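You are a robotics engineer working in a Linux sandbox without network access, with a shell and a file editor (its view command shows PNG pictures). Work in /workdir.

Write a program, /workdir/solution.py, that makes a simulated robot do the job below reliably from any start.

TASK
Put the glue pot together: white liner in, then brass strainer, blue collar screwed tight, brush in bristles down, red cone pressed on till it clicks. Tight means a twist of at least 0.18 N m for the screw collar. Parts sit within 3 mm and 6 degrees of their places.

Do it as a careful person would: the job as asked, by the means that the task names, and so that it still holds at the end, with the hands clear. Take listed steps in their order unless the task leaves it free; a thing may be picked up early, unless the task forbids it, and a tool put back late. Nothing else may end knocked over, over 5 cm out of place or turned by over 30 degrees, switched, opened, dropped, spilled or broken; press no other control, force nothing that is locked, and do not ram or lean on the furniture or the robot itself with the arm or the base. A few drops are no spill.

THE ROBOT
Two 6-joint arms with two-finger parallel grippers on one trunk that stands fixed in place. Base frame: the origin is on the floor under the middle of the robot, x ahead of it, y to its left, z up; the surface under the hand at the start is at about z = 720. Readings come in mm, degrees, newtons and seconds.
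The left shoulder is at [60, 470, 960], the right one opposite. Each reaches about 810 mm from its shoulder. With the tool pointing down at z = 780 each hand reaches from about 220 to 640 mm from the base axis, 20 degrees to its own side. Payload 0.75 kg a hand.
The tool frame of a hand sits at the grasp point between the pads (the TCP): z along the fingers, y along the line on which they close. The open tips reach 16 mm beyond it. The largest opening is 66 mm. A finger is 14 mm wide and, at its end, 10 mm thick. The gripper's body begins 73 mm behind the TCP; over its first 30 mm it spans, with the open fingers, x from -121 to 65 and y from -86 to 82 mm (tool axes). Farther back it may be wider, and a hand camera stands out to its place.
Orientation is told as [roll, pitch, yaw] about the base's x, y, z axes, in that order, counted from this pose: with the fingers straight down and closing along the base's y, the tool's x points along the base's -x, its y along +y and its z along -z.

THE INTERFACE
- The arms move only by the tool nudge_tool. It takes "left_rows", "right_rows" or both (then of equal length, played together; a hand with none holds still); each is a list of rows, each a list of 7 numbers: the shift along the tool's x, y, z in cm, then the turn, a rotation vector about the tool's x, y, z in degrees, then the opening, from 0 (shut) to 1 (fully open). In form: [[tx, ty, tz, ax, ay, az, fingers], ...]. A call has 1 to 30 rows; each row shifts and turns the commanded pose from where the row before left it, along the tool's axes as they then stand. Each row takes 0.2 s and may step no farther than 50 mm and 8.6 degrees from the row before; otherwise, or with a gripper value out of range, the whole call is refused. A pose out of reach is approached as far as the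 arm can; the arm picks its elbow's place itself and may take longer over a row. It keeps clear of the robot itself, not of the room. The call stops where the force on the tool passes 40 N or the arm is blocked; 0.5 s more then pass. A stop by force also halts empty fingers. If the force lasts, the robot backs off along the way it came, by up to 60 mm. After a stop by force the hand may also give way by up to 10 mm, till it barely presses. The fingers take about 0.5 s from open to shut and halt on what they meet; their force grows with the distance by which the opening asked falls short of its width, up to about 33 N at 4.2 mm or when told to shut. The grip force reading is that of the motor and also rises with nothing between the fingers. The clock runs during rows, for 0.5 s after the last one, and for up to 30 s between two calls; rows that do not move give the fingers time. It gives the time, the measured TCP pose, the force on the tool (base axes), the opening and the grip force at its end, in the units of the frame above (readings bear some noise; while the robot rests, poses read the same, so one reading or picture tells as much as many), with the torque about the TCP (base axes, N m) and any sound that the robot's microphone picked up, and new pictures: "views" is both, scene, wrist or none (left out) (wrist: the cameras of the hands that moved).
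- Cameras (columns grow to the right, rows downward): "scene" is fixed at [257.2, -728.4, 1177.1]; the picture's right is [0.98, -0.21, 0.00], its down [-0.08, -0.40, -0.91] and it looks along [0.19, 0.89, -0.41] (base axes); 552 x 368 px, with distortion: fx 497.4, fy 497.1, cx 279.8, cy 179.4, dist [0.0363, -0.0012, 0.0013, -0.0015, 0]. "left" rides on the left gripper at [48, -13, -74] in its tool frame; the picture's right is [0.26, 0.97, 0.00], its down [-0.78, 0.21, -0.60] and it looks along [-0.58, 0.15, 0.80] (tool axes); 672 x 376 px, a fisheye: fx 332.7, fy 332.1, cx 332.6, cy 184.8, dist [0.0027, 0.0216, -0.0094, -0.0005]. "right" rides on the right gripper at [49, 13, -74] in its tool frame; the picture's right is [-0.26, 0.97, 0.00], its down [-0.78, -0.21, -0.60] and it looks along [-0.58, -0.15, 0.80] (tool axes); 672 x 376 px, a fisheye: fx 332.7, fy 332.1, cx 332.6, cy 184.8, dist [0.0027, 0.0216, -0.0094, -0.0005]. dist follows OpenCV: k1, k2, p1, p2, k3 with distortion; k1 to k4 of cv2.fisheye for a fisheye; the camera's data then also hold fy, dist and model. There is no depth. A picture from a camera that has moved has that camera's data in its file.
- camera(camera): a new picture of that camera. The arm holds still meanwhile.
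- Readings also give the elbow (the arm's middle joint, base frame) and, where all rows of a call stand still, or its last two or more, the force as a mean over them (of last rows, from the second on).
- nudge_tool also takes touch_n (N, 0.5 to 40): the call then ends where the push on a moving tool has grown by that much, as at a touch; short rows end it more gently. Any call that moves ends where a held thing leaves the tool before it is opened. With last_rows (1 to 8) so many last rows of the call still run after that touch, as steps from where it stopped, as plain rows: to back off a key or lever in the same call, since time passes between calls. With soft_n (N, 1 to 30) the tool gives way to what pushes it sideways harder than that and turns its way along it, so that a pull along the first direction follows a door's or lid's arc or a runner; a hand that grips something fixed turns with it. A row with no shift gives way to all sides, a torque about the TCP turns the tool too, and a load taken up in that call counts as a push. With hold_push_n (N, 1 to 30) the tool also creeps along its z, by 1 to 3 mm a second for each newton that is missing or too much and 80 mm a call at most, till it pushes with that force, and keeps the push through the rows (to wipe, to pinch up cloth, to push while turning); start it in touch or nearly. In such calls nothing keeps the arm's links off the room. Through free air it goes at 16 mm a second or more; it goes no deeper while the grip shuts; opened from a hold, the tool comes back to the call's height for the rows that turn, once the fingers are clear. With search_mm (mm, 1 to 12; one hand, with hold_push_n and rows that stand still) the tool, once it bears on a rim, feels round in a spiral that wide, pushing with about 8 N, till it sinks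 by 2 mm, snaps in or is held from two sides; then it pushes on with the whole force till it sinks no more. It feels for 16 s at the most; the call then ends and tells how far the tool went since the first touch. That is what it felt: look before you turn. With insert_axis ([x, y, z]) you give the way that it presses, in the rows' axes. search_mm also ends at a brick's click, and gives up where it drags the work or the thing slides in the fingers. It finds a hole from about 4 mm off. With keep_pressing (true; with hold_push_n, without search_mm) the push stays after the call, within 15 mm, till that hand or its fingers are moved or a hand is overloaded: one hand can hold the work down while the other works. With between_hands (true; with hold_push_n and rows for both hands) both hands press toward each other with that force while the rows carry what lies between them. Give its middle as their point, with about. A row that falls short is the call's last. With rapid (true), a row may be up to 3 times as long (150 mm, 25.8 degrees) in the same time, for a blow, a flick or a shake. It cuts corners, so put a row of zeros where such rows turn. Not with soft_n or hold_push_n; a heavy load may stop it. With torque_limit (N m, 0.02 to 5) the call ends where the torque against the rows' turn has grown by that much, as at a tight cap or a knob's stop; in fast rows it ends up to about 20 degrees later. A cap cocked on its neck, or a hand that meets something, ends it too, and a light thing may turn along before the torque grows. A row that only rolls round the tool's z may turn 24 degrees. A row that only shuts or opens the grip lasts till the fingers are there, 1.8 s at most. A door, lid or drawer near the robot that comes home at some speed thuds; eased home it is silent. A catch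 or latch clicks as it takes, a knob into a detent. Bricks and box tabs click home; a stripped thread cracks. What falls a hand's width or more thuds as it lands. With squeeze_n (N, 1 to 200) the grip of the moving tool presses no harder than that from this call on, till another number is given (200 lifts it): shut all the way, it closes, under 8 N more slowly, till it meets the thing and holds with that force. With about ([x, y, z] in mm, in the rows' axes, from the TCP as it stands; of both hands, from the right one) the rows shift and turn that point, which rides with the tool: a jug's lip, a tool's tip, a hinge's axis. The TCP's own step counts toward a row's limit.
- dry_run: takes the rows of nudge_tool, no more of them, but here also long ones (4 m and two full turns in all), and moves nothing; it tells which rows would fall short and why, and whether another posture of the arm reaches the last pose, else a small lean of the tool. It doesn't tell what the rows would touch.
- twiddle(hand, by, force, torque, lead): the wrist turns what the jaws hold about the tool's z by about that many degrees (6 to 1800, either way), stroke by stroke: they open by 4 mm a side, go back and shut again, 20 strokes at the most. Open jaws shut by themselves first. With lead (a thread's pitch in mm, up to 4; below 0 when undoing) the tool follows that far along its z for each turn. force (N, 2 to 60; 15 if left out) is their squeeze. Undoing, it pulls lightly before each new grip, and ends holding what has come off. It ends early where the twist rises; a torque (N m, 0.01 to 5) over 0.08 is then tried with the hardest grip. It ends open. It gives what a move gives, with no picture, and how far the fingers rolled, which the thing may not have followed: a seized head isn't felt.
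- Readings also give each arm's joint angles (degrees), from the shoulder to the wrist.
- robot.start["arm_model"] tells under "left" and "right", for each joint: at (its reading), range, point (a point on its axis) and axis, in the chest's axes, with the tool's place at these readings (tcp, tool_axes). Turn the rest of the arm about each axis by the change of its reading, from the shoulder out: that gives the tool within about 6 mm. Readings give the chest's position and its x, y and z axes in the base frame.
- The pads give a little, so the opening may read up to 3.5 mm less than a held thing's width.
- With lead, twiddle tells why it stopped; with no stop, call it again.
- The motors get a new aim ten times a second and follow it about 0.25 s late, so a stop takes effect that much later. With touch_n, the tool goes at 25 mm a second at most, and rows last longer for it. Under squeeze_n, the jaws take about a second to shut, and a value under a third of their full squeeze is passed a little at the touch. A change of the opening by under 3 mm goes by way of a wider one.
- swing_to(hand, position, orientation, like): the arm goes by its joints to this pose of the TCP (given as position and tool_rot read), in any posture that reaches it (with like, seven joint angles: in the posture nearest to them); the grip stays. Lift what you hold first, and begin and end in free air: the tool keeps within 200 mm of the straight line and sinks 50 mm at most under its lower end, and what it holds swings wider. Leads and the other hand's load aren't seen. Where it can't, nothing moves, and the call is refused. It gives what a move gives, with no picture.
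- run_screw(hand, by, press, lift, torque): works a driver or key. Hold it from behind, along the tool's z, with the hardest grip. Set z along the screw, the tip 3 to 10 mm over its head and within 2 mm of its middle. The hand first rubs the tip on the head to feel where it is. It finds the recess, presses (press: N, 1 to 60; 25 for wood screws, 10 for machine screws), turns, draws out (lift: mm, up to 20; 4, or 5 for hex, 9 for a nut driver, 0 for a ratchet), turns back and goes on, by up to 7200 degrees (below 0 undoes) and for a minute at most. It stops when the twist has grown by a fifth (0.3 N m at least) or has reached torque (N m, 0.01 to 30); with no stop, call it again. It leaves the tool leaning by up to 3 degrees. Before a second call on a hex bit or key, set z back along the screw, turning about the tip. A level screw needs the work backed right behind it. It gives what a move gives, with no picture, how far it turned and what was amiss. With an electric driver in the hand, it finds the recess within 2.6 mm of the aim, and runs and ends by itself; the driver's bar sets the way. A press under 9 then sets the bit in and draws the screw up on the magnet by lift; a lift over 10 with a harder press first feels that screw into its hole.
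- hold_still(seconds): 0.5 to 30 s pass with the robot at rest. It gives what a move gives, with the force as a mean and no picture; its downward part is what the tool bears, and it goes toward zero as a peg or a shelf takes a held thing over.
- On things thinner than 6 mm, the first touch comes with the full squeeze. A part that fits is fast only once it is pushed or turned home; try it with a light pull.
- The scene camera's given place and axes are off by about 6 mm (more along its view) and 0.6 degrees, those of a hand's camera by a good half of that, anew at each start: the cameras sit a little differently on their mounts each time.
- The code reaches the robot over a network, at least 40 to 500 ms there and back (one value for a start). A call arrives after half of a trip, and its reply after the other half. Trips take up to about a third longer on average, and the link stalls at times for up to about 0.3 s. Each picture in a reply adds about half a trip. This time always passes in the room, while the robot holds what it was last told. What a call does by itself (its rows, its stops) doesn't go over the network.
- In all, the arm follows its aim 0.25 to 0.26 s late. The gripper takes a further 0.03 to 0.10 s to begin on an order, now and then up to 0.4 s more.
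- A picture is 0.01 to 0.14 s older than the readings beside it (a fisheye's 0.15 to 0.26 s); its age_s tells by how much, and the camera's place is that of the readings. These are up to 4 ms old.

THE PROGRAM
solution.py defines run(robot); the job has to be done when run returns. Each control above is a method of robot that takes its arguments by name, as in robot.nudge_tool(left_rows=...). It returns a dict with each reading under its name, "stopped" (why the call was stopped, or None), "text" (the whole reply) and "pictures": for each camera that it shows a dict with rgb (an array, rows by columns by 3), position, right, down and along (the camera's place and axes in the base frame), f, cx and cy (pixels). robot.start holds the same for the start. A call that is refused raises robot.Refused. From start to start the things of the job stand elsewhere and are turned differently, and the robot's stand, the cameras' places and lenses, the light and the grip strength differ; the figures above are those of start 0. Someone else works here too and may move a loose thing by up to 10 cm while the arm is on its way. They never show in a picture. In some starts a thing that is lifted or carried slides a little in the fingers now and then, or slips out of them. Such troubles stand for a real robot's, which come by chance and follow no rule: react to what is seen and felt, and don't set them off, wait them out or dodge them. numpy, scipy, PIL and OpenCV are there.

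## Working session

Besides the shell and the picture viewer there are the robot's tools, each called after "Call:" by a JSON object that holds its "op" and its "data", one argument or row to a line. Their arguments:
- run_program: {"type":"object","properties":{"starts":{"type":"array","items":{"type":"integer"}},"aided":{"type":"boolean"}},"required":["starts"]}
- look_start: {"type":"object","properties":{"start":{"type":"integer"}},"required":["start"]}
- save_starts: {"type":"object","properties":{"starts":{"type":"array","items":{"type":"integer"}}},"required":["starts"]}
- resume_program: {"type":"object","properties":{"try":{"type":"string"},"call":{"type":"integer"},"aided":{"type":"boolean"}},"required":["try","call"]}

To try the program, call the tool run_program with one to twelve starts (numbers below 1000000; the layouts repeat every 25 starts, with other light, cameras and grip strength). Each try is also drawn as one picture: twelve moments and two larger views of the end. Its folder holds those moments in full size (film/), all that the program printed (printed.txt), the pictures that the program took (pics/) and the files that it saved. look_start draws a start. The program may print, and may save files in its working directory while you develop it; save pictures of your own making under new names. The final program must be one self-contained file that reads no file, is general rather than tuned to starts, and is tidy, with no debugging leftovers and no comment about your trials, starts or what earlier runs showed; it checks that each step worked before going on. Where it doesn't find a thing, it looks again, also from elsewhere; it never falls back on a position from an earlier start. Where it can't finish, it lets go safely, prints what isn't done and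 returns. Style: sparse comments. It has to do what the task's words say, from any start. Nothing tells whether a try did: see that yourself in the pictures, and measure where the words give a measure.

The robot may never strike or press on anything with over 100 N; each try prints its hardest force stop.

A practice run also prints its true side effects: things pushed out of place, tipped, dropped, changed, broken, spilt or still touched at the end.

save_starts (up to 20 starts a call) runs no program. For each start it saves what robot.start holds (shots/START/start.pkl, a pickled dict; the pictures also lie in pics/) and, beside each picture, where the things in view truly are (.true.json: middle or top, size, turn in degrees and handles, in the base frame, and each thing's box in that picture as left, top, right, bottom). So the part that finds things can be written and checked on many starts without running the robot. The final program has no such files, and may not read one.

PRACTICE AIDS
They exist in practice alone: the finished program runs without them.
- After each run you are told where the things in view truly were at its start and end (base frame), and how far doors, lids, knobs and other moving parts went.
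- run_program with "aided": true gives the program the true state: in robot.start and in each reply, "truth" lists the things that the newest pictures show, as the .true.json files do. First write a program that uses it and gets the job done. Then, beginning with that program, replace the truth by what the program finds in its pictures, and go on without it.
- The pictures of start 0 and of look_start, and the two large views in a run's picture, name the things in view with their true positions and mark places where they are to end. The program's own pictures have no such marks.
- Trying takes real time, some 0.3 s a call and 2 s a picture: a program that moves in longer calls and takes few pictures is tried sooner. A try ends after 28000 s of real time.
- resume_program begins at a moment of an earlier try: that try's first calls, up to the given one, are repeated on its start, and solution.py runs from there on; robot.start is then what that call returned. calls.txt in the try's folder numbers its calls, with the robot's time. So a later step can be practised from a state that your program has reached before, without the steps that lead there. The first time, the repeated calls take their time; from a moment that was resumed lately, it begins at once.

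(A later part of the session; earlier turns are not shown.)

```bash
cd /workdir && cat src/e_rig.py src/f_plan.py
```

```text
def leaning(heading, tilt):
    """Tool axes with the fingers down, leant by tilt towards the heading."""
    return rot([0, 0, heading]) @ rot([0, -tilt, 0]) @ DOWN


def eased(count):
    return (1 - np.cos(np.pi * np.arange(1, count + 1) / count)) / 2


class Rig:
    """Moves the hands by their true poses and keeps the world up to date."""
    REACH = 592

    def __init__(self, robot):
        self.robot = robot
        self.arms = {hand: Arm(hand, robot.start) for hand in HANDS}
        self.world = World(self.arms, robot.start)
        self.latched = False

    def read(self, reply):
        for hand, arm in self.arms.items():
            position, frame = arm.position, arm.frame
            arm.read(reply)
            self.world.moved(hand, np.linalg.norm(np.r_[arm.position - position, 3 * rotvec(frame.T @ arm.frame)]))
        for word in re.findall(r"\w+", " ".join(re.findall(r"heard:(.*)", reply["text"]))):
            self.latched = word in ("snap", "click") or (self.latched and word != "pop")

    def pictures(self, *cameras):
        hands = [hand for hand in HANDS if hand in cameras]
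        views = "wrist" if "scene" not in cameras else "both" if hands else "scene"
        reply = self.robot.nudge_tool(views=views, **{hand + "_rows": self.arms[hand].rest(1) for hand in hands or HANDS})
        self.read(reply)
        return [View(camera, reply["pictures"][camera]) for camera in cameras]

    def look(self, *cameras, wanted=()):
        views = self.pictures(*cameras)
        self.world.absorb(views, wanted)
        return views

    def play(self, hand, rows, **options):
        """Plays the rows, and returns why they were cut short, if they were."""
        for first in range(0, len(rows), 30):
            reply = self.robot.nudge_tool(**{hand + "_rows": rows[first:first + 30]}, **options)
            self.read(reply)
            if reply["stopped"] or "out of reach" in reply["text"]:
                self.arms[hand].resume()
                return reply["stopped"] or "out of reach"
        return None

    def follow(self, hand, path):
        arm = self.arms[hand]
        stop = self.play(hand, arm.follow(path) + arm.rest(1))
        if stop:
            raise Trouble(stop)

    def grip(self, hand, opening):
        arm = self.arms[hand]
        arm.grip = float(np.clip(opening / 66, 0, 1))
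        self.play(hand, arm.rest(2))

    def line(self, hand, start, end, pace, q):
        """Joint angles along the straight way between two poses."""
        shift, turn = end[0] - start[0], rotvec(end[1] @ start[1].T)
        path = []
        for share in eased(1 + int(1.5 * np.linalg.norm(np.r_[shift, 5 * turn]) / pace)):
            frame = rot(share * turn) @ start[1]
            q = self.world.joints_for(hand, self.within_reach(hand, start[0] + share * shift, frame), frame, q)
            path.append(q)
        return path

    def within_reach(self, hand, position, frame):
        chain = self.arms[hand].chain
        out = position + frame @ chain.wrist - chain.shoulder
        excess = np.hypot(*out[:2]) - np.sqrt(max((self.REACH + 8) ** 2 - out[2] ** 2, 0))
        return position - max(excess, 0) * unit(out * [1, 1, 0])

    def shift(self, hand, position, frame, pace=8):
        self.follow(hand, self.line(hand, self.world.pose(hand)[:2], (position, frame), pace, self.arms[hand].q))

    def rise(self, hand, height):
        position, frame, _ = self.world.pose(hand)
        self.shift(hand, position + height * UP, frame, 12)

    def hop(self, hand, position, frame):
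        """Comes down on the pose from above, each joint from the same side every time, so that its play is taken up."""
        world, q = self.world, self.arms[hand].q
        end = world.joints_for(hand, position, frame, q)
        descent = end - world.joints_for(hand, self.within_reach(hand, position + 18 * UP, frame), frame, end)
        top = end - np.where(descent < -0.1, -1, 1) * np.maximum(np.abs(descent), 0.45)
        count = 3 + int(np.abs(top - q).max() / 3)
        self.follow(hand, [*(q + eased(count)[:, None] * (top - q)), *(top + eased(4)[:, None] * (end - top))])

    def press(self, hand, force, way, **options):
        """Pushes straight down, for long enough to go this far."""
        arm, down = self.arms[hand], [float(v) for v in -self.world.pose(hand)[1][2]]
        self.play(hand, arm.rest(min(30, 6 + int(way / 3))), hold_push_n=force, insert_axis=down, **options)
        arm.resume()

    def roll(self, hand, turn, pace, **options):
        """Turns the tool about its own axis, and tells whether the torque has stopped it."""
        arm, count = self.arms[hand], int(np.ceil(abs(turn) / pace))
        stop = self.play(hand, [[0, 0, 0, 0, 0, float(turn / count), arm.grip]] * count, **options)
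        arm.resume()
        if stop and "torque" not in stop:
            raise Trouble(stop)
        return bool(stop)

    def outline(self, hand):
        """Points on the hand and on what it holds, in the tool frame."""
        points = hand_points(max(self.arms[hand].opening, 66 * self.arms[hand].grip))
        for name in self.world.carried_by(hand):
            node = self.world.nodes[name]
            points = np.vstack([points, SHAPES[name].hull @ node.frame.T + node.base])
        return points

    def obstacles(self, spared=()):
        world = self.world
        return [(SHAPES[name], *world.pose(name)[:2]) for name in world.things()
                if name not in spared and world.carrier(name) not in HANDS]

    @staticmethod
    def clearance(points, obstacles, gap=60.0):
        for shape, base, frame in obstacles:
            near = points[np.abs(points - base).max(1) < 180]
            if len(near):
                gap = min(gap, shape.distance((near - base) @ frame).min())
        return gap

    def headroom(self, points):
        """The gap to the table and to the machine, which grows taller towards its back."""
        height, chart = points[:, 2] - self.world.pose("table")[0][2], self.world.chart
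        margin = chart.margin(points, machine=True) if chart else np.zeros(len(points))
        return min(4 * height.min() + 2, np.maximum(margin, height - 120 - np.clip(-60 - margin, 0, 60)).min())

    def withdraw(self, hand):
        """Lifts the hand till it is free to move sideways and to shut its fingers."""
        for _ in range(3):
            position, frame, _ = self.world.pose(hand)
            points, obstacles = np.vstack([self.outline(hand), hand_points(0)]) @ frame.T + position, self.obstacles()
            height = next((h for h in range(0, 100, 5) if self.clearance(points + h * UP, obstacles) > 10), 100)
            if not height:
                return
            self.rise(hand, height + 8)

    def travel(self, hand, position, frame):
        """Goes up, across and down to the pose, no higher than it takes to stay clear of everything."""
        world, arm = self.world, self.arms[hand]
        start, points, obstacles = world.pose(hand)[:2], self.outline(hand), self.obstacles()
        origin, axes = world.pose(other(hand))[:2]
        neighbour = cKDTree(self.outline(other(hand)) @ axes.T + origin)

        def gap(q):
            at, axes, _ = arm.chain.forward(q + world.offsets(hand))
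            placed = points @ axes.T + at
            return min(self.clearance(placed, obstacles), self.headroom(placed),
                       neighbour.query(placed[::5], distance_upper_bound=100)[0].min() - 15)

        best, margin = None, -np.inf
        for level in min(start[0][2], position[2]) + np.arange(0, 260, 20):
            above, beyond = ((np.r_[p[:2], max(p[2], level)], f) for p, f in (start, (position, frame)))
            rise = self.line(hand, start, above, 25, arm.q) if level > start[0][2] else [arm.q]
            top = world.joints_for(hand, self.within_reach(hand, *beyond), frame)
            sink = self.line(hand, beyond, (position, frame), 25, top) if level > position[2] else []
            count = 2 + int(np.abs((top - rise[-1]) * [1, 1, 1, 0.6, 0.6, 0.3]).max() / 2.5)
            across = list(rise[-1] + eased(count)[:, None] * (top - rise[-1]))
            least = min(map(gap, across[::2] + [top]))
            if least > margin + 1:
                best, margin = rise + across + sink, least
            if margin > (40 if world.carried_by(hand) else 25):
                break
        if margin < 5:
            raise Trouble(f"there is no free way for the {hand} hand")
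        self.follow(hand, best)

    def strain(self, hand, position, frame, rise):
        """How awkward a pose is that has to be left straight upwards; infinite if it is impossible."""
        chain = self.arms[hand].chain
        stretch = max(chain.stretch(position + height * UP, frame) for height in (0, rise))
        if stretch > self.REACH:
            return np.inf
        low, high = (chain.posture(position + height * UP, frame) for height in (0, rise))
        room = min(np.min([q - chain.limits[:, 0], chain.limits[:, 1] - q]) for q in (low, high))
        bend = min(abs(low[4]), abs(high[4]))
        if room < 2.5 or bend < 14 or low[4] * high[4] < 0 or np.abs(low - high).max() > 50:
            return np.inf
        return (0.25 * max(stretch - 550, 0) + 0.5 * max(28 - bend, 0) + 4 * max(8 - room, 0)
                + 0.08 * abs(low[3]) + 0.03 * abs(low[5]))


Part = namedtuple("Part", "hold width mouth seat")
# The height at which a part is held, its width there, and its foot's height over the pot's as it enters and sits.
PARTS = {
    "pot": Part(hold=55, width=52, mouth=0, seat=0),
    "liner": Part(hold=63, width=50.8, mouth=77, seat=16.8),
    "strainer": Part(hold=64, width=49.6, mouth=87.2, seat=26.2),
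    "collar": Part(hold=18, width=59.2, mouth=95.6, seat=69.5),
    "brush": Part(hold=97, width=15.8, mouth=109.1, seat=30.6),
    "cone": Part(hold=17, width=42, mouth=144.1, seat=100.0),
}
THREAD, PITCH, SHOULDER = 6.0, 2.0, 29.7
GRIP = np.array([3.0, 0.0, 6.0])
TILTS = [*range(-150, 0, 15), *range(0, 60, 5), *range(60, 160, 10)]


def grasp(name, tilt):
    """Foot and axis of a part in the frame of a tool that holds it at this angle to its axis."""
    axis = -np.array([np.sin(tilt * RAD), 0, np.cos(tilt * RAD)])
    hold = PARTS[name].hold if abs(tilt) <= 110 else min(PARTS[name].hold, SHAPES[name].height - 24)
    return GRIP - hold * axis, axis


def wide_open(name):
    return min(66, PARTS[name].width + 20)


def holding_pose(held, base, axis, near):
    """The tool pose closest to near that brings a held part's foot to base and its axis along axis."""
    axes = turn_onto(near @ held[1], axis) @ near
    return base - axes @ held[0], axes


class Planner:
    """Chooses hands, grasps and resting places. A cost is infinite where a thing cannot be done."""

    def __init__(self, rig):
        self.rig, self.world = rig, rig.world

    def handiest(self, name, hand, held, base, axis, rise=60, spared=()):
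        """The cost and the tool axes of the best way to hold the part at this pose."""
        lies, side = abs(axis[2]) < 0.7, np.array([0.0, 1.0, 0.0])
        first = axes_along(axis, np.cross(UP, axis) if lies else side) @ axes_along(held[1], side).T
        frames = [rot(roll * axis) @ first for roll in range(0, 360, 180 if lies else 10)]
        options = [(self.rig.strain(hand, base - frame @ held[0], frame, rise) + angle(frame[:, 2], -UP) / 2, frame)
                   for frame in frames if frame[2, 2] < -0.47]
        points, obstacles, best = hand_points(wide_open(name)), self.rig.obstacles([name, *spared]), (np.inf, None)
        for cost, frame in sorted(options, key=lambda option: option[0]):
            if cost >= best[0]:
                break
            placed = (points - held[0]) @ frame.T + base
            gap = min(self.rig.clearance(placed, obstacles), self.rig.headroom(placed))
            cost += 0.06 * max(28 - gap, 0) ** 2 if gap > 4 else np.inf
            if cost < best[0]:
                best = cost, frame
        return best

    def at_pot(self, name, hand, held):
        part, spared = PARTS[name], ["pot", *self.world.carried_by("pot")]
        return self.handiest(name, hand, held, self.world.pose("pot")[0] + part.seat * UP, UP,
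                             part.mouth + 25 - part.seat, spared)

    def costs(self, name, pose=None, spared=()):
        """The cost of each hand and grasp, with the part at this pose or else in the pot."""
        def cost(hand, held):
            return self.handiest(name, hand, held, *pose, spared=spared) if pose else self.at_pot(name, hand, held)
        return np.array([[cost(hand, grasp(name, tilt))[0] + 5 * (tilt < 0) for tilt in TILTS] for hand in HANDS])

    def free_places(self, name, count):
        """Roomy places well inside the table's edges, the ones between the arms first."""
        obstacles, chart, found = self.rig.obstacles([name]), self.world.chart, []
        places = chart.places[(chart.margin(chart.places) > 60) & (np.abs(chart.places[:, 1]) < 340)]
        room = [self.rig.clearance(place + [[0, 0, 5], [0, 0, 40]], obstacles, 70) - abs(place[1]) / 5 - place[0] / 6
                for place in places]
        for k in np.argsort(room)[::-1]:
            if len(found) < count and all(np.linalg.norm(places[k] - place) > 60 for place in found):
                found.append(places[k])
        return found

    def stopovers(self, name, frames):
        """Poses on the table where the part is clear of everything else."""
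        shape, obstacles = SHAPES[name], self.rig.obstacles([name])
        poses = [(shape.resting(place, frame), frame) for place in self.free_places(name, 6) for frame in frames]
        return [(base, frame[:, 2]) for base, frame in poses
                if self.rig.clearance(shape.hull @ frame.T + base, obstacles) > 12]

    def detours(self, name):
        """Batches of stopovers, first standing and then lying, each with its grasps' costs and that of the rest."""
        final = self.costs(name)
        for frames in ([np.eye(3)], [SHAPES[name].lying(heading) for heading in range(0, 360, 30)]):
            tables = [(pose, self.costs(name, pose)) for pose in self.stopovers(name, frames)]
            yield [(pose, costs, (costs + final).min()) for pose, costs in tables]

    def choose(self, name, costs, spared=()):
        """The hand, the part's pose in it and the tool axes for the cheapest grasp."""
        k, j = np.unravel_index(costs.argmin(), costs.shape)
        held, (base, frame, _) = grasp(name, TILTS[j]), self.world.pose(name)
        return HANDS[k], held, self.handiest(name, HANDS[k], held, base, frame[:, 2], spared=spared)[1]

    def pickup(self, name):
        base, frame, _ = self.world.pose(name)
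        here = self.costs(name, (base, frame[:, 2]))
        if here.min() < np.inf:
            direct = here + self.costs(name)
            if direct.min() < np.inf:
                return self.choose(name, direct)
            for batch in self.detours(name):
                totals = [here + costs + rest for _, costs, rest in batch]
                if min(map(np.min, totals), default=np.inf) < np.inf:
                    return self.choose(name, min(totals, key=np.min))
        raise Trouble(f"no hand can bring the {name} to the pot")

    def stopover(self, name, hand, held, onward=True):
        """Where and how to put a held part down: so that it can go on to the pot from there, or just anywhere."""
        for batch in self.detours(name):
            options = [(*self.handiest(name, hand, held, *pose), rest if onward else 0, pose) for pose, _, rest in batch]
            best = min(options, key=lambda option: option[0] + option[2], default=None)
            if best and best[0] + best[2] < np.inf:
                return best[3], best[1]
        raise Trouble(f"there is no place for the {name} on its way")

    def upright_hand(self, pot, slack=0):
        """The hand that can stand straight over a pot at this place, if any."""
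        stretch, hand = min((self.rig.arms[hand].chain.stretch(pot + 128 * UP, DOWN), hand) for hand in HANDS)
        return hand if stretch < self.rig.REACH + slack else None

    def pot_place(self):
        """The nearest place with room to spare for a hand straight over it, to which the pot can be slid."""
        pot, obstacles = self.world.pose("pot")[0], self.rig.obstacles(["pot", *self.world.carried_by("pot")])
        for distance in range(10, 200, 5):
            ways = [rot([0, 0, heading])[:, 0] for heading in range(0, 360, 10)]
            options = [(min(self.rig.clearance(SHAPES["pot"].hull + pot + share * distance * way, obstacles)
                            for share in (0.3, 0.6, 1.1)), k)
                       for k, way in enumerate(ways) if self.upright_hand(pot + distance * way, -6)
                       and self.world.chart.margin(pot + distance * way) > 45]
            if options and max(options)[0] > 8:
                return pot + distance * ways[max(options)[1]]
        raise Trouble("there is no room for the pot within reach")
```

```bash
cd /workdir && cat src/g_job.py
```

```text
class Job:
    """The steps of the job. Each reads from the world's state what is to be done, so any can be tried again."""

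    def __init__(self, robot):
        self.rig = Rig(robot)
        self.world, self.planner = self.rig.world, Planner(self.rig)
        self.start = {camera: View(camera, picture) for camera, picture in robot.start["pictures"].items()}
        self.turned, self.resists = 0.0, False
        self.lost, self.tries = None, 0

    def survey(self):
        """Finds the things, the table, and each hand's camera against its fingers."""
        rig, world, scene = self.rig, self.world, self.start["scene"]
        world.absorb([scene, *(self.start[hand] for hand in HANDS)])
        charted = [scene]
        for hand, arm in rig.arms.items():
            views, openings = [self.start[hand]], [arm.opening]
            for opening, (x, y, z), heading, tilt in ((53, (330, 300, 1050), 0, -35), (38, (370, 200, 990), -40, 0)):
                arm.grip = opening / 66
                rig.travel(hand, np.array([x, y * arm.side, z]), leaning(heading * arm.side, tilt))
                views += rig.pictures(hand)
                openings.append(arm.opening)
            world.see_fingers(hand, [copy(view) for view in views], openings)
            world.absorb(views[1:], SHAPES)
            arm.grip = 1.0
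            self.stand_by(hand)
            charted += views[1:] + rig.look(hand, wanted=SHAPES)
        if "pot" not in world.nodes:
            self.find("pot")
        scene.eye, scene.axes, _ = world.pose("scene camera")
        world.chart = Chart(charted, rig.obstacles(), world.pose("table")[0][2])

    def stand_by(self, hand):
        """Takes the hand out of the way, with its camera on the pot."""
        side = self.rig.arms[hand].side
        pot = self.world.pose("pot")[0] if "pot" in self.world.nodes else np.array([450, 0, TABLE])
        position = np.array([360, side * max(370, side * pot[1] + 300), 990])
        towards = pot + 50 * UP - position
        tilt = np.clip(np.arctan2(np.hypot(*towards[:2]) + 60, 60 - towards[2]) / RAD - 38, 0, 25)
        if np.linalg.norm(self.world.pose(hand)[0] - position) > 40:
            self.rig.travel(hand, position, leaning(bearing(towards), tilt))

    def spot(self, name, *cameras):
        """Looks for a thing on the table and then on the pot."""
        world, views = self.world, self.rig.pictures(*cameras)
        world.absorb(views, [name], fallen=name != "pot")
        if name == "pot" or world.shows(name):
            return world.shows(name)
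        for height, view in product(np.arange(PARTS[name].seat, PARTS[name].mouth + 10, 12), views):
            world.put(name, "pot", height * UP, np.eye(3), [2, 2, 5, 3, 3, 0.1])
            world.aim_view(view)
            sighting = world.track(view, name)
            if sighting.sure() and sighting.colour > 0.5:
                world.accept(sighting, world.measure(sighting))
            if world.shows(name):
                return True
        world.forget(name)
        return False

    def find(self, name):
        """Looks for a thing from one place after another."""
        rig = self.rig
        self.lost = None
        if self.spot(name, *HANDS, "scene"):
            return
        for (x, y, heading, tilt), hand in product(LOOKOUTS, HANDS):
            if not self.world.carried_by(hand):
                side = rig.arms[hand].side
                self.stand_by(other(hand))
                rig.travel(hand, np.array([x, y * side, 1000]), leaning(heading * side, tilt))
                if self.spot(name, hand, "scene"):
                    return
        raise GiveUp(f"the {name} is nowhere to be seen")

    def expect(self, name, place, *cameras):
        """Makes sure that a thing is still about where it was."""
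        rig, world = self.rig, self.world
        rig.look(*cameras, wanted=[name])
        if not world.shows(name):
            rig.look(*HANDS, "scene", wanted=[name])
        if not world.shows(name):
            self.lost = name
            raise Trouble(f"the {name} does not show")
        if np.linalg.norm(world.pose(name)[0] - place) > 15:
            raise Trouble(f"the {name} has moved")

    def has_slipped(self, name):
        return self.rig.arms[self.world.carrier(name)].opening < 0.5 * PARTS[name].width

    def check_hold(self, name):
        if self.has_slipped(name):
            raise Trouble(f"the {name} has slipped out")

    def recover(self):
        """Gets the hands free after a step has failed, and lets what has fallen come to rest."""
        rig, world = self.rig, self.world
        for hand, arm in rig.arms.items():
            for name in filter(self.has_slipped, world.carried_by(hand)):
                world.forget(name)
                arm.grip = 1.0
                rig.play(hand, arm.rest(25))
            rig.withdraw(hand)

    def miss(self, hand, pose, point):
        """How far a point of the tool is off its goal, across and in height, and how far the tool leans."""
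        (position, frame), (at, axes, _) = pose, self.world.pose(hand)
        miss = position + frame @ point - at - axes @ point
        return np.array([np.hypot(*miss[:2]), abs(miss[2]), np.hypot(*rotvec(frame @ axes.T)[:2])])

    def settle(self, hand, goal, point, tolerance, look):
        """Corrects the hand until this point of the tool is over its goal, and about as high."""
        for attempt in range(8):
            allowed = (tolerance + 0.2 * attempt) * np.array([1, 3, 0.8])
            self.rig.hop(hand, *goal())
            miss = self.miss(hand, goal(), point)
            if attempt and miss[1] > 10:
                raise Trouble(f"something is in the way of the {hand} hand")
            if (miss < allowed).all():
                look()
                if (self.miss(hand, goal(), point) < allowed + [0.3, 1, 0.2]).all():
                    return
        raise Trouble(f"the {hand} hand does not settle")

    def seize(self, name, hand, held, near):
        """Comes down on the thing from above and shuts the fingers on it."""
        rig, world = self.rig, self.world
        base = world.pose(name)[0]

        def goal(height):
            foot, axes, _ = world.pose(name)
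            return holding_pose(held, foot + height * UP, axes[:, 2], near)

        def look():
            self.expect(name, base, hand)

        self.stand_by(other(hand))
        top = max((SHAPES[part].hull @ world.pose(part)[1][2]).max() + world.pose(part)[0][2]
                  for part in [name, *world.carried_by(name)])
        above = top + 18 - goal(0)[0][2] - near[2] @ GRIP
        rig.arms[hand].grip = wide_open(name) / 66
        position, axes = goal(above + 20)
        rig.travel(hand, rig.within_reach(hand, position - 70 * axes[:, 2] * [1, 1, 0], axes), axes)
        look()
        self.settle(hand, lambda: goal(above), GRIP, 1.5, look)
        rig.shift(hand, *goal(0))
        look()
        if max(self.miss(hand, goal(0), GRIP)[:2]) > 4:
            rig.shift(hand, *goal(0))
        if max(self.miss(hand, goal(0), GRIP)[:2]) > 6:
            raise Trouble(f"the fingers do not get round the {name}")
        rig.grip(hand, 0)
        if not 0.6 * PARTS[name].width < rig.arms[hand].opening < PARTS[name].width + 9:
            rig.grip(hand, wide_open(name))
            raise Trouble(f"the fingers have missed the {name}")

    def pick(self, name, hand, held, near):
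        self.seize(name, hand, held, near)
        self.world.hand_over(name, hand, [1.5, 1, 1.5, 1.5, 2, 1.5])
        self.rig.rise(hand, 25)
        self.rig.look(hand)

    def let_go(self, name, hand):
        self.rig.grip(hand, wide_open(name))
        self.rig.withdraw(hand)

    def put_down(self, name, hand, pose, near):
        rig, world = self.rig, self.world

        def goal(height):
            return holding_pose(self.held(name), pose[0] + height * UP, pose[1], near)

        rig.travel(hand, *goal(30))
        rig.look(hand)
        self.check_hold(name)
        self.settle(hand, lambda: goal(5), self.held(name)[0], 3, lambda: None)
        rig.press(hand, 4, 8)
        self.check_hold(name)
        world.set_down(name, *world.pose(name)[:2], 4)
        self.let_go(name, hand)
        rig.look(hand, wanted=[name])

    def held(self, name):
        node = self.world.nodes[name]
        return node.base, node.frame[:, 2]

    def seating(self, name):
        """How far the part is above its seat and off the pot's axis, and how far it leans."""
        base, frame, _ = self.world.relative(name, "pot")
        middle = base + 0.6 * SHAPES[name].height * frame[:, 2]
        return base[2] - PARTS[name].seat, np.hypot(*middle[:2]), angle(frame[:, 2], UP)

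    def sink(self, name, hand):
        """Lets the part down into the pot, and feels its way where it is held up."""
        before = np.inf
        for force in (5, 6, 7, 7, 7):
            height = self.seating(name)[0]
            if height < 12:
                return
            feel = {"search_mm": min(4 + self.tries, 8)} if height > before - 3 else {}
            self.rig.press(hand, force, height, **feel)
            before = height

    def insert(self, name, hand, near):
        rig, world, part = self.rig, self.world, PARTS[name]
        place = world.pose("pot")[0]

        def goal(height):
            base, frame, _ = world.pose("pot")
            return holding_pose(self.held(name), base + height * frame[:, 2], frame[:, 2], near)

        def look():
            self.check_hold(name)
            self.expect("pot", place, hand, other(hand))
            if not world.shows(name):
                raise Trouble(f"the {name} does not show in the hand")

        def settle(height, tolerance):
            self.settle(hand, lambda: goal(height), self.held(name)[0], tolerance, look)

        self.stand_by(other(hand))
        rig.travel(hand, *goal(part.mouth + 30))
        look()
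        settle(part.mouth + 7, 2 if name == "cone" else 1.1)
        if name == "brush":
            rig.shift(hand, *goal(part.seat + 22))
            settle(part.seat + 2.5, 0.7)
        elif name == "cone":
            rig.shift(hand, *goal(part.seat + 34))
            settle(part.seat + 14, 0.9)
            rig.press(hand, 5, 16)
        else:
            self.sink(name, hand)
        look()
        height, offset, _ = self.seating(name)
        if height > 0.75 * (part.mouth - part.seat) or offset > 6:
            rig.shift(hand, *goal(part.mouth + 15))
            world.loosen(name, [2] * 6)
            raise Trouble(f"the {name} does not go in")
        loose = {"collar": THREAD, "cone": 1.5}.get(name, 0)
        world.put(name, "pot", (part.seat + loose) * UP, np.eye(3),
                  [2, 2, 1, 0.3, 0.3, 0.1] if name == "brush" else [0.8, 0.8, 1.5, 0.7, 0.7, 0.1])
        self.let_go(name, hand)

    def deliver(self, name):
        hand = self.world.carrier(name)
        self.check_hold(name)
        cost, near = self.planner.at_pot(name, hand, self.held(name))
        if cost < np.inf:
            self.insert(name, hand, near)
        else:
            self.put_down(name, hand, *self.planner.stopover(name, hand, self.held(name)))

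    def slide_pot(self):
        """Slides the pot to where a hand can stand straight over it."""
        rig, world, spared = self.rig, self.world, ["pot", *self.world.carried_by("pot")]
        name, base = "collar" if "collar" in spared else "pot", world.pose("pot")[0]
        way = self.planner.pot_place() - base
        costs = sum(self.planner.costs(name, (world.pose(name)[0] + shift, UP), spared) for shift in (0, way))
        if costs.min() == np.inf:
            raise Trouble("no hand can slide the pot")
        hand, held, near = self.planner.choose(name, costs, spared)
        self.seize(name, hand, held, near)
        position, axes, _ = world.pose(hand)
        try:
            rig.shift(hand, position + way, axes, 4)
        finally:
            world.set_down("pot", base + world.pose(hand)[0] - position, np.eye(3), 4)
            self.let_go(name, hand)
        self.expect("pot", base + way, hand, other(hand))

    def hover(self, hand, point, height, frame, tolerance):
        """Brings this point of the tool onto the pot's axis, this high above the pot's foot."""
        place = self.world.pose("pot")[0]

        def goal(higher=0):
            return self.world.pose("pot")[0] + (height + higher) * UP - frame @ point, frame

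        def look():
            self.expect("pot", place, hand, other(hand))

        self.stand_by(other(hand))
        self.rig.travel(hand, self.rig.within_reach(hand, *goal(15)), frame)
        self.settle(hand, goal, point, tolerance, look)
        return goal

    def stroke(self, hand, undo):
        """Turns the collar by most of a turn while pressing the pot down. Returns the twist that it then bears."""
        rig, world, arm = self.rig, self.world, self.rig.arms[hand]
        top = PARTS["collar"].seat + self.seating("collar")[0] + SHOULDER
        middle = arm.chain.senses[5] * arm.chain.posture(world.pose("pot")[0] + top * UP, DOWN)[5]
        heading = middle + (-160 if undo else 160)
        arm.grip = 1.0
        goal = self.hover(hand, np.array([0, 0, 16]), top + 7, leaning(heading, 0), 1.0)
        rig.shift(hand, *goal(-28))
        rig.grip(hand, 0)
        before, twists = arm.q[5], [0.0]
        try:
            if abs(arm.opening - PARTS["collar"].width) > 5:
                raise Trouble("the fingers have missed the collar")
            if undo:
                rig.roll(hand, -min(self.turned + 40, 300), 8, hold_push_n=3)
            else:
                quick = np.clip(850 - self.turned, 0, 300)
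                stop = quick and rig.roll(hand, quick, 10, hold_push_n=8, torque_limit=0.2)
                stop = stop or (quick < 300 and rig.roll(hand, 300 - quick, 4, hold_push_n=8, torque_limit=0.2))
                while stop and len(twists) < 16 and twists[-1] < 0.4:
                    rig.roll(hand, 1, 0.5, hold_push_n=8)
                    twists.append(arm.twist)
        finally:
            turn = arm.chain.senses[5] * (arm.q[5] - before)
            self.turned = max(0.0, self.turned + turn)
            world.nodes["collar"].base[2] -= PITCH * turn / 360
            world.loosen("collar", [0.2, 0.2, 1, 0.5, 0.5, 0])
            world.loosen("pot", [1.5, 1.5, 0, 0, 0, 0])
            self.let_go("collar", hand)
        return max(twists[-1] - 0.1, np.mean(twists[-3:]))

    def tighten(self, hand):
        """Tells whether the collar is down and tight, or else goes on with it. If it resists too early, it is undone."""
        height, _, lean = self.inspect("collar")
        if self.resists and height < 2.5 and lean < 4:
            return True
        if height > THREAD + 5:
            self.retake("collar")
        else:
            self.resists = self.stroke(hand, undo=self.resists) > 0.27
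        return False

    def retake(self, name):
        self.tries += 1
        spared = ["pot", *self.world.carried_by("pot")]
        self.pick(name, *self.planner.choose(name, self.planner.costs(name), spared))

    def push_home(self, name, force):
        """Presses on the part's top with the fingertips."""
        rig, world, shape = self.rig, self.world, SHAPES[name]
        pot, top = world.pose("pot")[0], PARTS[name].seat + self.seating(name)[0] + shape.height
        poses = [(hand, leaning(bearing(pot - arm.chain.shoulder), tilt))
                 for tilt in range(0, 50, 10) for hand, arm in rig.arms.items()]
        hand, frame = min(poses, key=lambda pose: rig.strain(pose[0], pot + (top + 20) * UP, pose[1], 20)
                          + angle(pose[1][:, 2], -UP))
        rig.arms[hand].grip = (10 if name == "cone" else 2 * shape.radius - 12) / 66
        self.hover(hand, np.array([3 + 5 * (frame[2, 0] < -0.1), 0, 16]), top + 7, frame, 1.2)
        rig.press(hand, force, 30)
        world.loosen(name, [0.5, 0.5, 3, 1, 1, 0])
        rig.rise(hand, 30)

    def inspect(self, name):
        """Looks at a part on the pot, if need be with both hands out of the way."""
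        rig, world = self.rig, self.world
        rig.look(*HANDS, wanted=["pot", name])
        if not world.shows(name):
            for hand in HANDS:
                self.stand_by(hand)
            rig.look(*HANDS, "scene", wanted=["pot", name])
        if not world.shows(name):
            self.lost = name
            raise Trouble(f"the {name} does not show on the pot")
        return self.seating(name)

    def seat(self, name):
        """Checks a part on the pot, and mends what is amiss. Tells whether nothing was."""
        height, offset, lean = self.inspect(name)
        sits = abs(height) < 2.2 and offset < min(1.7 + 0.3 * self.tries, 2.6) and lean < 4
        if sits and (name != "cone" or self.rig.latched):
            return True
        if name == "brush" or (self.tries > 2 and height > 8):
            self.retake(name)
        else:
            self.tries += 1
            self.push_home(name, min(12 + 4 * self.tries, 28) if name == "cone" else 8)
        return False

    def advance(self, name):
        """Takes the next step with a part, and tells whether it now sits as it should."""
        world = self.world
        for thing in ("pot", name):
            if thing not in world.nodes or thing == self.lost:
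                self.find(thing)
        carrier = world.carrier(name)
        hand = self.planner.upright_hand(world.pose("pot")[0], 7 if carrier == "pot" else 0)
        if carrier in HANDS:
            self.deliver(name)
        elif name == "collar" and not hand:
            self.slide_pot()
        elif carrier == "table":
            self.pick(name, *self.planner.pickup(name))
        else:
            return self.tighten(hand) if name == "collar" else self.seat(name)
        return False

    def fit(self, name):
        self.tries, self.rig.latched, failed = 0, False, False
        for _ in range(30):
            try:
                if failed:
                    self.recover()
                failed = False
                if self.advance(name):
                    return
            except Trouble as trouble:
                print(f"With the {name}: {trouble}.")
                self.tries, failed = self.tries + 1, True
            if self.tries > 8:
                break
        raise GiveUp(f"the {name} does not get into its place")

    def leave(self, hand):
        """Puts down what the hand still holds, and takes it clear."""
        world, planner = self.world, self.planner
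        self.recover()
        for name in world.carried_by(hand):
            self.put_down(name, hand, *planner.stopover(name, hand, self.held(name), onward=False))
        self.stand_by(hand)


LOOKOUTS = [(360, 370, -70, 15), (370, 200, -40, 0), (330, 250, 0, -35), (380, 100, 40, 0), (330, 100, -90, -10)]
ORDER = ("liner", "strainer", "collar", "brush", "cone")


def run(robot):
    job, left = Job(robot), list(ORDER)
    try:
        job.survey()
        while left:
            job.fit(left[0])
            left.pop(0)
    except (GiveUp, Trouble, robot.Refused) as reason:
        print(f"Giving up: {reason}.")
    for hand in sorted(HANDS, key=lambda hand: job.world.pose(hand)[0][2]):
        try:
            job.leave(hand)
        except (Trouble, robot.Refused) as reason:
            print(f"The {hand} hand is not clear: {reason}.")
    print("Not done: " + ", ".join(left) + "." if left else "The glue pot is put together.")
```

```bash
cd /workdir && cat dev/z_dev.py dev/show.sh dev/tr.py dev/ed.py; wc runs/023_start6/debug.txt; cat runs/023_start6/printed.txt
```

```text
# ---- development wrapper ----
import pickle, time, traceback, os, sys
cv2.setNumThreads(1)
np.set_printoptions(suppress=True, precision=1, linewidth=220)
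_NAMES = {'glue pot': 'pot', 'liner': 'liner', 'strainer': 'strainer', 'pot brush': 'brush', 'screw collar': 'collar', 'cone cap': 'cone', 'brush holder': 'holder'}
_LOG = []
_T = {}
_OUT = open('debug.txt', 'w')
_print = print


def print(*a):
    _print(*a, file=_OUT, flush=True)
    if not str(a[0]).startswith(('#', '  ', 'cam ', 'PLAN', 'STEP')): _print(*a)


class _P(pickle.Pickler):
    def persistent_id(s, o):
        if isinstance(o, type) and globals().get(o.__name__) is o: return o.__name__
        if isinstance(o, _Spy): return 'ROBOT'


def _save(job):
    start, job.start = job.start, None
    _P(open(f'state{len(_LOG) - 1}.pkl', 'wb')).dump(job)
    job.start = start
    print('  STATE', len(_LOG) - 1)


def _load(path, robot):
    class U(pickle.Unpickler):
        def persistent_load(s, k): return robot if k == 'ROBOT' else globals()[k]
    return U(open(path, 'rb')).load()


def _strip(r):
    r = dict(r)
    r['pictures'] = {c: {k: v for k, v in p.items() if k != 'rgb'} for c, p in (r.get('pictures') or {}).items()}
    return r


class _Spy:
    def __init__(s, robot):
        s.robot, s.start, s.Refused, s.n = robot, robot.start, robot.Refused, 0
        _LOG.append(('start', {}, _strip(robot.start)))

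    def __getattr__(s, m):
        def call(**kw):
            r = getattr(s.robot, m)(**kw)
            s.n += 1
            _LOG.append((m, kw, _strip(r)))
            for t in r.get('truth') or []:
                if t['name'] in _NAMES: _T[_NAMES[t['name']]] = (s.n, t)
            extra = [l for l in r['text'].split('\n') if l and not l.startswith(('left_', 'right_', 'chest', 'time')) and 'joints allow' not in l and 'camera' not in l]
            if 'views' not in kw:
                h = kw.get('hand') or ('left' if 'left_rows' in kw else 'right')
                opts = ' '.join(f'{k[:6]}={v}' for k, v in kw.items() if not k.endswith('_rows') and k not in ('hand', 'insert_axis'))
                print(f"#{s.n} t{r['time']} {m[:5]} {h[0]} n{len(kw.get(h + '_rows', []))} {opts or ''} p{np.array(r[h + '_position'])} F{np.array(r[h + '_wrist_force'])} Tz{r[h + '_wrist_torque'][2]} op{r[h + '_opening']}/{r[h + '_finger_force']} {extra or ''}")
            elif extra: print(f'#{s.n}', extra)
            return r
        return call


def _wrap(cls, name, before=None, after=None):
    f = getattr(cls, name)

    def g(self, *a, **k):
        if before: before(self, *a, **k)
        out = f(self, *a, **k)
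        if after: after(self, out, *a, **k)
        return out
    setattr(cls, name, g)


_S = []
_wrap(World, 'accept', before=lambda w, s, o, *slacks: _S.append(f"{s.view.camera[0]}:{s.name[:3]}({s.count},{s.match:.2f},{w.surprise(o):.1f})"))
_wrap(World, 'unsettle', before=lambda w: _S.append('UNSETTLE'))
_wrap(World, 'relocate', before=lambda w, s, o: s.name in w.nodes and _S.append(f'STRAY{w.surprise(o):.1f}'))


def _after_absorb(w, out, views, wanted=(), fallen=False):
    print('    see', f'#{len(_LOG) - 1}', ' '.join(_S)); _S.clear()
    line = []
    for n in w.things():
        node = w.nodes[n]
        b, f, _ = w.pose(n)
        if node.carrier in HANDS or n == 'pot' or n in wanted and len(wanted) < 3 or n in w.carried_by('pot')[-1:]:
            t = ''
            if n in _T and _T[n][0] == len(_LOG) - 1:
                tt = _T[n][1]; t = f" T{(np.array(tt['centre']) - b - f[:, 2] * SHAPES[n].height / 2)}t{tt['tilt']}y{tt['yaw']:.0f}"
            rel = ''
            if node.carrier in HANDS:
                rel = f" in{node.base}{node.frame[:, 2] / RAD}"
                if 'pot' in w.nodes and np.linalg.norm(b[:2] - w.pose('pot')[0][:2]) < 30: rel += f" pot{b - w.pose('pot')[0]}"
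            if node.carrier == 'pot': rel = f" at{node.base}"
            line.append(f"{n[:3]}{'*' if w.shows(n) else '?'}{b}{f[:2, 2] / RAD}{rel}{t}")
    print('       ', ' | '.join(line))


_wrap(World, 'absorb', after=_after_absorb)
_wrap(World, 'see_fingers', before=lambda w, h, *a: print('cam before', w.nodes[h + ' camera'].base), after=lambda w, o, h, *a: print('cam after', w.nodes[h + ' camera'].base))
_wrap(Planner, 'choose', after=lambda j, out, n, c, *a: print('PLAN', n, out[0], 'tilt', TILTS[c.argmin() % len(TILTS)], 'cost', round(c.min()), 'heading', round(bearing(-out[2][:, 0]))))
_wrap(Job, 'miss', after=lambda j, out, *a: print('    miss', np.array(out)))
_wrap(Job, 'seating', after=lambda j, out, n: print('    seating', n, np.array(out)))
for _m in 'find pick put_down insert slide_pot stroke push_home'.split():
    _wrap(Job, _m, before=lambda j, *a, _m=_m, **k: print('STEP', _m, *[x for x in a if isinstance(x, str)]))
_wrap(Job, 'advance', after=lambda j, *a, **k: _save(j))
_run = run


def run(robot):
    t0 = time.time()
    spy = _Spy(robot)
    try:
        globals().get('_experiment', _run)(spy)
    except Exception:
        print(traceback.format_exc())
    print('real', round(time.time() - t0), 'cpu', round(time.process_time()), 'calls', spy.n)
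    pickle.dump(_LOG, open('log.pkl', 'wb'))
#!/bin/bash
# show.sh run pattern count [full]
f=/workdir/runs/$1/debug.txt
n=$(grep -n -m1 "$2" $f | cut -d: -f1)
if [ -z "$4" ]; then tail -n +$n $f | grep -v "^    see\|^        \|  STATE" | head -$3 | cut -c1-210 | sed 's/; the commanded pose is now the measured one//'
else tail -n +$n $f | grep -v "  STATE" | head -$3 | cut -c1-$4 | sed 's/; the commanded pose is now the measured one//'; fi
import pickle,sys,numpy as np
np.set_printoptions(suppress=True,precision=1,linewidth=220)
L=pickle.load(open(f'/workdir/runs/{sys.argv[1]}/log.pkl','rb'))
N={'glue pot':'pot','liner':'lin','strainer':'str','pot brush':'bru','screw collar':'col','cone cap':'con'}
want=sys.argv[4].split(',') if len(sys.argv)>4 else N.values()
for i in range(int(sys.argv[2]),min(len(L),int(sys.argv[3]))):
    m,kw,r=L[i]
    if 'views' in kw:print(i,' | '.join(f"{N[t['name']]}{np.array(t['centre'])}t{t['tilt']}y{t['yaw']:.0f}" for t in r.get('truth') or [] if N.get(t['name']) in want))
def sub(path,a,b):
    path='/workdir/src/'+path
    s=open(path).read(); assert s.count(a)==1,(path,a,s.count(a)); open(path,'w').write(s.replace(a,b))
def between(path,a,b,new):
    path='/workdir/src/'+path
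    s=open(path).read(); assert s.count(a)==1,(path,a,s.count(a)); i=s.index(a); j=s.index(b,i+1) if b else len(s)
    open(path,'w').write(s[:i]+new+s[j:])
  425  5097 38494 runs/023_start6/debug.txt
With the strainer: the strainer does not show.
The glue pot is put together.
real 1364 cpu 150 calls 217
```

```bash
cd /workdir && n=$(grep -n "does not show" runs/023_start6/debug.txt | head -1 | cut -d: -f1); sed -n "$((n-40)),$((n+25))p" runs/023_start6/debug.txt | cut -c1-260
```

```text
    miss [1.7 0.5 0.3]
    miss [1.7 0.5 0.3]
#19 t83.0 nudge l n2  p[423.  308.8 788.3] F[ 4.2 -1.9 10.1] Tz-0.01 op48.2/24.3 
#20 t85.0 nudge l n6  p[424.2 307.7 813.5] F[ 0.9 -0.3 -4.7] Tz0.02 op48.2/23.8 
    see #21 l:lin(379,0.71,1.3) l:pot(121,0.84,3.0) l:str(105,0.79,1.8)
        pot*[407.1  86.1 718.6][-0.1  0. ] T[-4.1  1.9  1.9]t0y-106 | lin*[428.3 303.7 744.2][ 0.1 -0.2] in[ 1.9  0.1 68.1][  0.   -0.1 -57.3] T[-5.3  1.4  1.6]t0y-94
  STATE 21
STEP insert liner left
#22 t92.9 nudge l n25  p[405.9  93.6 895. ] F[ 0.9 -0.7  3.9] Tz0.03 op48.2/23.6 
    see #23 l:lin(381,0.68,0.6) l:pot(258,0.76,2.3) l:str(174,0.88,2.4) l:bru(90,0.87,1.6) r:lin(73,0.78,1.8) r:pot(198,0.78,0.7) r:str(73,0.67,1.1) r:col(118,0.83,1.0) r:bru(66,0.88,2.9) r:con(60,0.99,2.4) r:hol(76,0.77,1.3)
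        pot*[407.7  85.7 718.5][-0.1  0. ] T[-4.6  2.3  2. ]t0y-106 | lin*[407.7  87.3 825.6][-0.3  0.2] in[ 1.9  0.2 68. ][  0.1  -0.2 -57.3] pot[ -0.    1.6 107.2] T[-4.5  2.5  2.2]t0y-124
#24 t99.4 nudge l n9  p[407.8  93.8 871.4] F[ 1.  -0.6  2.7] Tz-0.03 op48.2/23.6 
    miss [3.5 0.1 0.5]
#25 t102.0 nudge l n9  p[405.8  90.9 871.2] F[ 1.6 -1.4  3.7] Tz0.02 op48.2/23.8 
    miss [0.5 0.3 0.2]
    see #26 l:lin(381,0.67,0.3) l:pot(285,0.73,1.2) l:str(183,0.85,2.1) l:col(54,0.84,1.1) l:bru(109,0.87,1.5) r:lin(74,0.73,1.0) r:pot(178,0.80,1.0) r:str(73,0.63,1.2) r:col(118,0.83,0.8) r:bru(66,0.85,2.8) r:con(60,0.99,2.3) r:hol(76,0.84,1.2)
        pot*[407.9  85.7 718.5][-0.1  0. ] T[-4.8  2.3  2. ]t0y-106 | lin*[407.3  85.  802. ][-0.1 -0.1] in[ 1.8  0.2 68. ][  0.   -0.1 -57.3] pot[-0.6 -0.7 83.5] T[-4.2  3.1  1.8]t0y-124
    miss [0.9 0.5 0.1]
    seating liner [66.7  0.9  0.1]
#27 t113.2 nudge l n28 hold_p=5 p[406.1  91.3 843.1] F[1.5 0.5 4.4] Tz-0.01 op48.2/24.3 
    seating liner [38.9  0.6  0.2]
#28 t117.6 nudge l n18 hold_p=6 p[405.9  91.9 813.2] F[ 2.6 -1.1  3. ] Tz0.0 op48.2/23.2 
    seating liner [8.9 0.2 0.3]
    see #29 l:lin(292,0.68,0.2) l:pot(315,0.81,1.7) l:str(207,0.82,1.2) l:col(86,0.83,1.3) l:bru(115,0.90,2.7) r:lin(42,0.81,0.9) r:pot(160,0.72,2.2) r:str(73,0.65,1.0) r:col(118,0.84,1.4) r:bru(66,0.85,2.9) r:con(60,0.99,2.5) r:hol(76,0.79,1.1)
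        pot*[408.3  85.7 718.6][-0.1  0. ] T[-5.2  2.3  1.9]t0y-106 | lin*[408.   85.  743.8][-0.3  0.2] in[ 1.8  0.2 68. ][ -0.   -0.1 -57.3] pot[-0.3 -0.7 25.1] T[-4.8  2.9  2. ]t0y-124
    seating liner [8.3 0.7 0.3]
#30 t123.2 nudge l n2  p[403.   89.5 812.3] F[ 0.4 -0.9  2.8] Tz0.0 op66.0/0.0 
#31 t125.6 nudge l n7  p[400.9  91.6 842.3] F[-0.1 -0.1 -4.7] Tz0.02 op66.0/0.0 
  STATE 31
    see #32 l:pot(293,0.80,1.8) l:lin(239,0.82,1.1) l:str(198,0.85,1.7) l:col(187,0.81,1.3) l:bru(132,0.88,2.3) l:con(49,1.00,1.4) l:hol(59,0.98,2.5) r:pot(155,0.80,1.3) r:lin(68,0.89,1.2) r:str(73,0.61,1.2) r:col(118,0.86,0.9) r:bru(66,0.85,3.3) r:con(59,1.00
        pot*[408.4  85.8 718.7][-0.1 -0. ] T[-5.3  2.2  1.8]t0y-106 | lin*[408.8  85.7 735.4][-0.1  0.1] at[ 0.5 -0.1 16.8] T[-4.8  2.3  1.4]t0y-124
    seating liner [-0.   0.5  0.2]
  STATE 32
PLAN strainer left tilt 0 cost 4 heading -70
STEP pick strainer left
#33 t136.0 nudge l n15  p[540.  213.4 832.7] F[ 2.  -1.6  2.5] Tz0.02 op66.0/0.0 
    see #34 l:pot(154,0.81,1.7) l:bru(107,0.86,1.9) l:hol(190,0.87,1.4)
        pot*[408.3  85.8 718.7][-0.1 -0. ] T[-5.2  2.2  1.8]t0y-106 | lin?[408.8  85.7 735.5][-0.1  0.1] at[ 0.5 -0.1 16.8] T[-4.7  2.3  1.3]t0y-124 | str?[542.9 207.3 718.7][-0.2 -0.1] T[-31.8  71.7   1.6]t0y-54
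    see #35 l:pot(151,0.80,1.6) l:bru(108,0.84,1.5) l:hol(192,0.87,1.4) r:pot(159,0.80,1.0) r:lin(68,0.71,0.6) r:col(118,0.86,0.9) r:bru(66,0.85,2.5) r:con(59,0.99,2.6) r:hol(76,0.72,1.6) s:pot(144,0.92,1.5) s:lin(68,0.98,1.7) s:col(115,0.92,1.4) s:bru(74,0.91
        pot*[408.3  86.  718.8][-0.1 -0. ] T[-5.2  2.   1.7]t0y-106 | lin*[408.8  85.9 735.6][-0.1  0.1] at[ 0.5 -0.1 16.8] T[-4.7  2.1  1.2]t0y-124 | str?[542.9 207.5 718.7][-0.2 -0.1] T[-31.8  71.5   1.6]t0y-54
With the strainer: the strainer does not show.
STEP find strainer
    see #36 l:pot(149,0.80,1.4) l:bru(104,0.87,1.1) l:hol(195,0.85,1.5) r:pot(158,0.80,0.8) r:lin(68,0.74,0.5) r:col(118,0.86,0.8) r:bru(66,0.84,2.5) r:con(59,1.00,2.4) r:hol(76,0.75,1.7) s:pot(147,0.92,1.4) s:lin(68,0.97,1.6) s:col(115,0.92,1.3) s:bru(74,0.91
        pot*[408.3  86.  718.8][-0.1  0. ] T[-5.2  2.   1.7]t0y-106 | lin*[408.8  86.  735.6][-0.1  0. ] at[ 0.6 -0.  16.8] T[-4.8  2.   1.2]t0y-124 | str*[518.4 275.  718.8][-0. -0.] T[-7.3  4.   1.5]t0y-54
PLAN strainer left tilt 0 cost 1 heading 10
STEP pick strainer left
#37 t163.1 nudge l n22  p[515.7 277.5 832.2] F[ 1.5 -0.2  3.5] Tz0.01 op66.0/0.2 
    see #38 l:str(248,0.86,1.8) l:hol(123,0.89,2.1)
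        pot?[408.1  86.2 718.9][-0.1 -0. ] T[-5.   1.8  1.6]t0y-106 | lin?[408.6  86.2 735.7][-0.1  0. ] at[ 0.6 -0.  16.8] T[-4.6  1.8  1.1]t0y-124 | str*[517.4 276.5 719. ][-0.1 -0. ] T[-6.4  2.5  1.3]t0y-54
#39 t167.2 nudge l n9  p[515.  282.6 814.3] F[ 0.2 -0.5  2.4] Tz-0.07 op66.0/0.0 
    miss [0.7 0.9 0.5]
    see #40 l:str(276,0.89,1.3) l:hol(91,0.96,0.7)
        pot?[408.1  86.2 719. ][-0.1 -0. ] T[-5.   1.8  1.5]t0y-106 | lin?[408.6  86.2 735.8][-0.1  0. ] at[ 0.6 -0.  16.8] T[-4.5  1.8  1. ]t0y-124 | str*[517.4 276.3 719.1][-0.1 -0. ] T[-6.3  2.7  1.2]t0y-54
    miss [0.8 0.1 0.5]
#41 t170.8 nudge l n6  p[513.8 282.2 791.3] F[ 1.4 -1.   3.8] Tz-0.04 op66.0/0.0 
    see #42 l:str(349,0.86,0.7) l:hol(72,1.00,1.8)
        pot?[408.   86.3 719.1][-0.1 -0. ] T[-4.9  1.7  1.4]t0y-106 | lin?[408.5  86.2 735.9][-0.1  0. ] at[ 0.6 -0.  16.8] T[-4.5  1.7  0.9]t0y-124 | str*[517.2 276.3 719.2][-0.1 -0. ] T[-6.2  2.8  1.1]t0y-54
    miss [0.6 0.4 0.2]
    miss [0.6 0.4 0.2]
#43 t174.2 nudge l n2  p[513.5 282.6 790.2] F[-4.7  1.7  4.4] Tz0.0 op48.5/24.1 
#44 t176.3 nudge l n6  p[514.2 282.5 814.1] F[ 1.3 -1.  -4.1] Tz0.0 op48.5/24.1 
    see #45 l:str(352,0.85,0.5) l:hol(81,0.95,1.7)
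        pot?[408.   86.3 719.1][-0.1 -0. ] T[-4.9  1.7  1.4]t0y-106 | lin?[408.5  86.2 735.9][-0.1  0. ] at[ 0.6 -0.  16.8] T[-4.5  1.8  0.9]t0y-124 | str*[518.1 276.7 744.1][-0.1  0.2] in[ 2.4 -0.1 69.4][ -0.2   0.1 -57.3] T[-6.1  2.2  1.2]t0y-54
  STATE 45
STEP insert strainer left
#46 t184.3 nudge l n25  p[405.7  92.1 909.7] F[ 1.4 -1.1  2.3] Tz0.01 op48.5/24.6 
```

```bash
cd /workdir && python dev/tr.py 023_start6 0 220 pot,str | awk 'NR%3==0' | cut -c1-150
```

```text
6 pot[403.  88. 759.]t0y-106 | str[536. 210. 755.]t0y-38
12 pot[403.  88. 759.]t0y-106 | str[536. 210. 755.]t0y-38
18 pot[403.  88. 759.]t0y-106 | str[536. 210. 755.]t0y-38
26 pot[403.  88. 759.]t0y-106 | str[536. 210. 755.]t0y-38
34 pot[403.  88. 759.]t0y-106 | str[511. 279. 755.]t0y-54
38 pot[403.  88. 759.]t0y-106 | str[511. 279. 755.]t0y-54
45 pot[403.  88. 759.]t0y-106 | str[512. 279. 780.]t0y-54
53 pot[403.  88. 759.]t0y-106 | str[403.  87. 789.]t0y-115
62 pot[403.  88. 759.]t0y-106 | str[403.  88. 781.]t0y-115
69 pot[403.  88. 759.]t0y-106 | str[403.  88. 781.]t0y-115
78 pot[403.  88. 759.]t0y-106 | str[403.  87. 781.]t0y-114
87 pot[403.  88. 759.]t0y-106 | str[404.  87. 781.]t0y-114
116 pot[410. 101. 759.]t0y-93 | str[411. 100. 781.]t0y-102
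136 pot[411. 105. 759.]t0y-92 | str[412. 105. 781.]t0y-100
157 pot[411. 105. 759.]t0y-92
165 pot[411. 105. 759.]t0y-92
176 pot[411. 105. 759.]t0y-92
183 pot[411. 105. 759.]t0y-92
192 pot[411. 105. 759.]t0y-92
203 pot[411. 105. 759.]t0y-92
213 pot[411. 105. 759.]t0y-92
```

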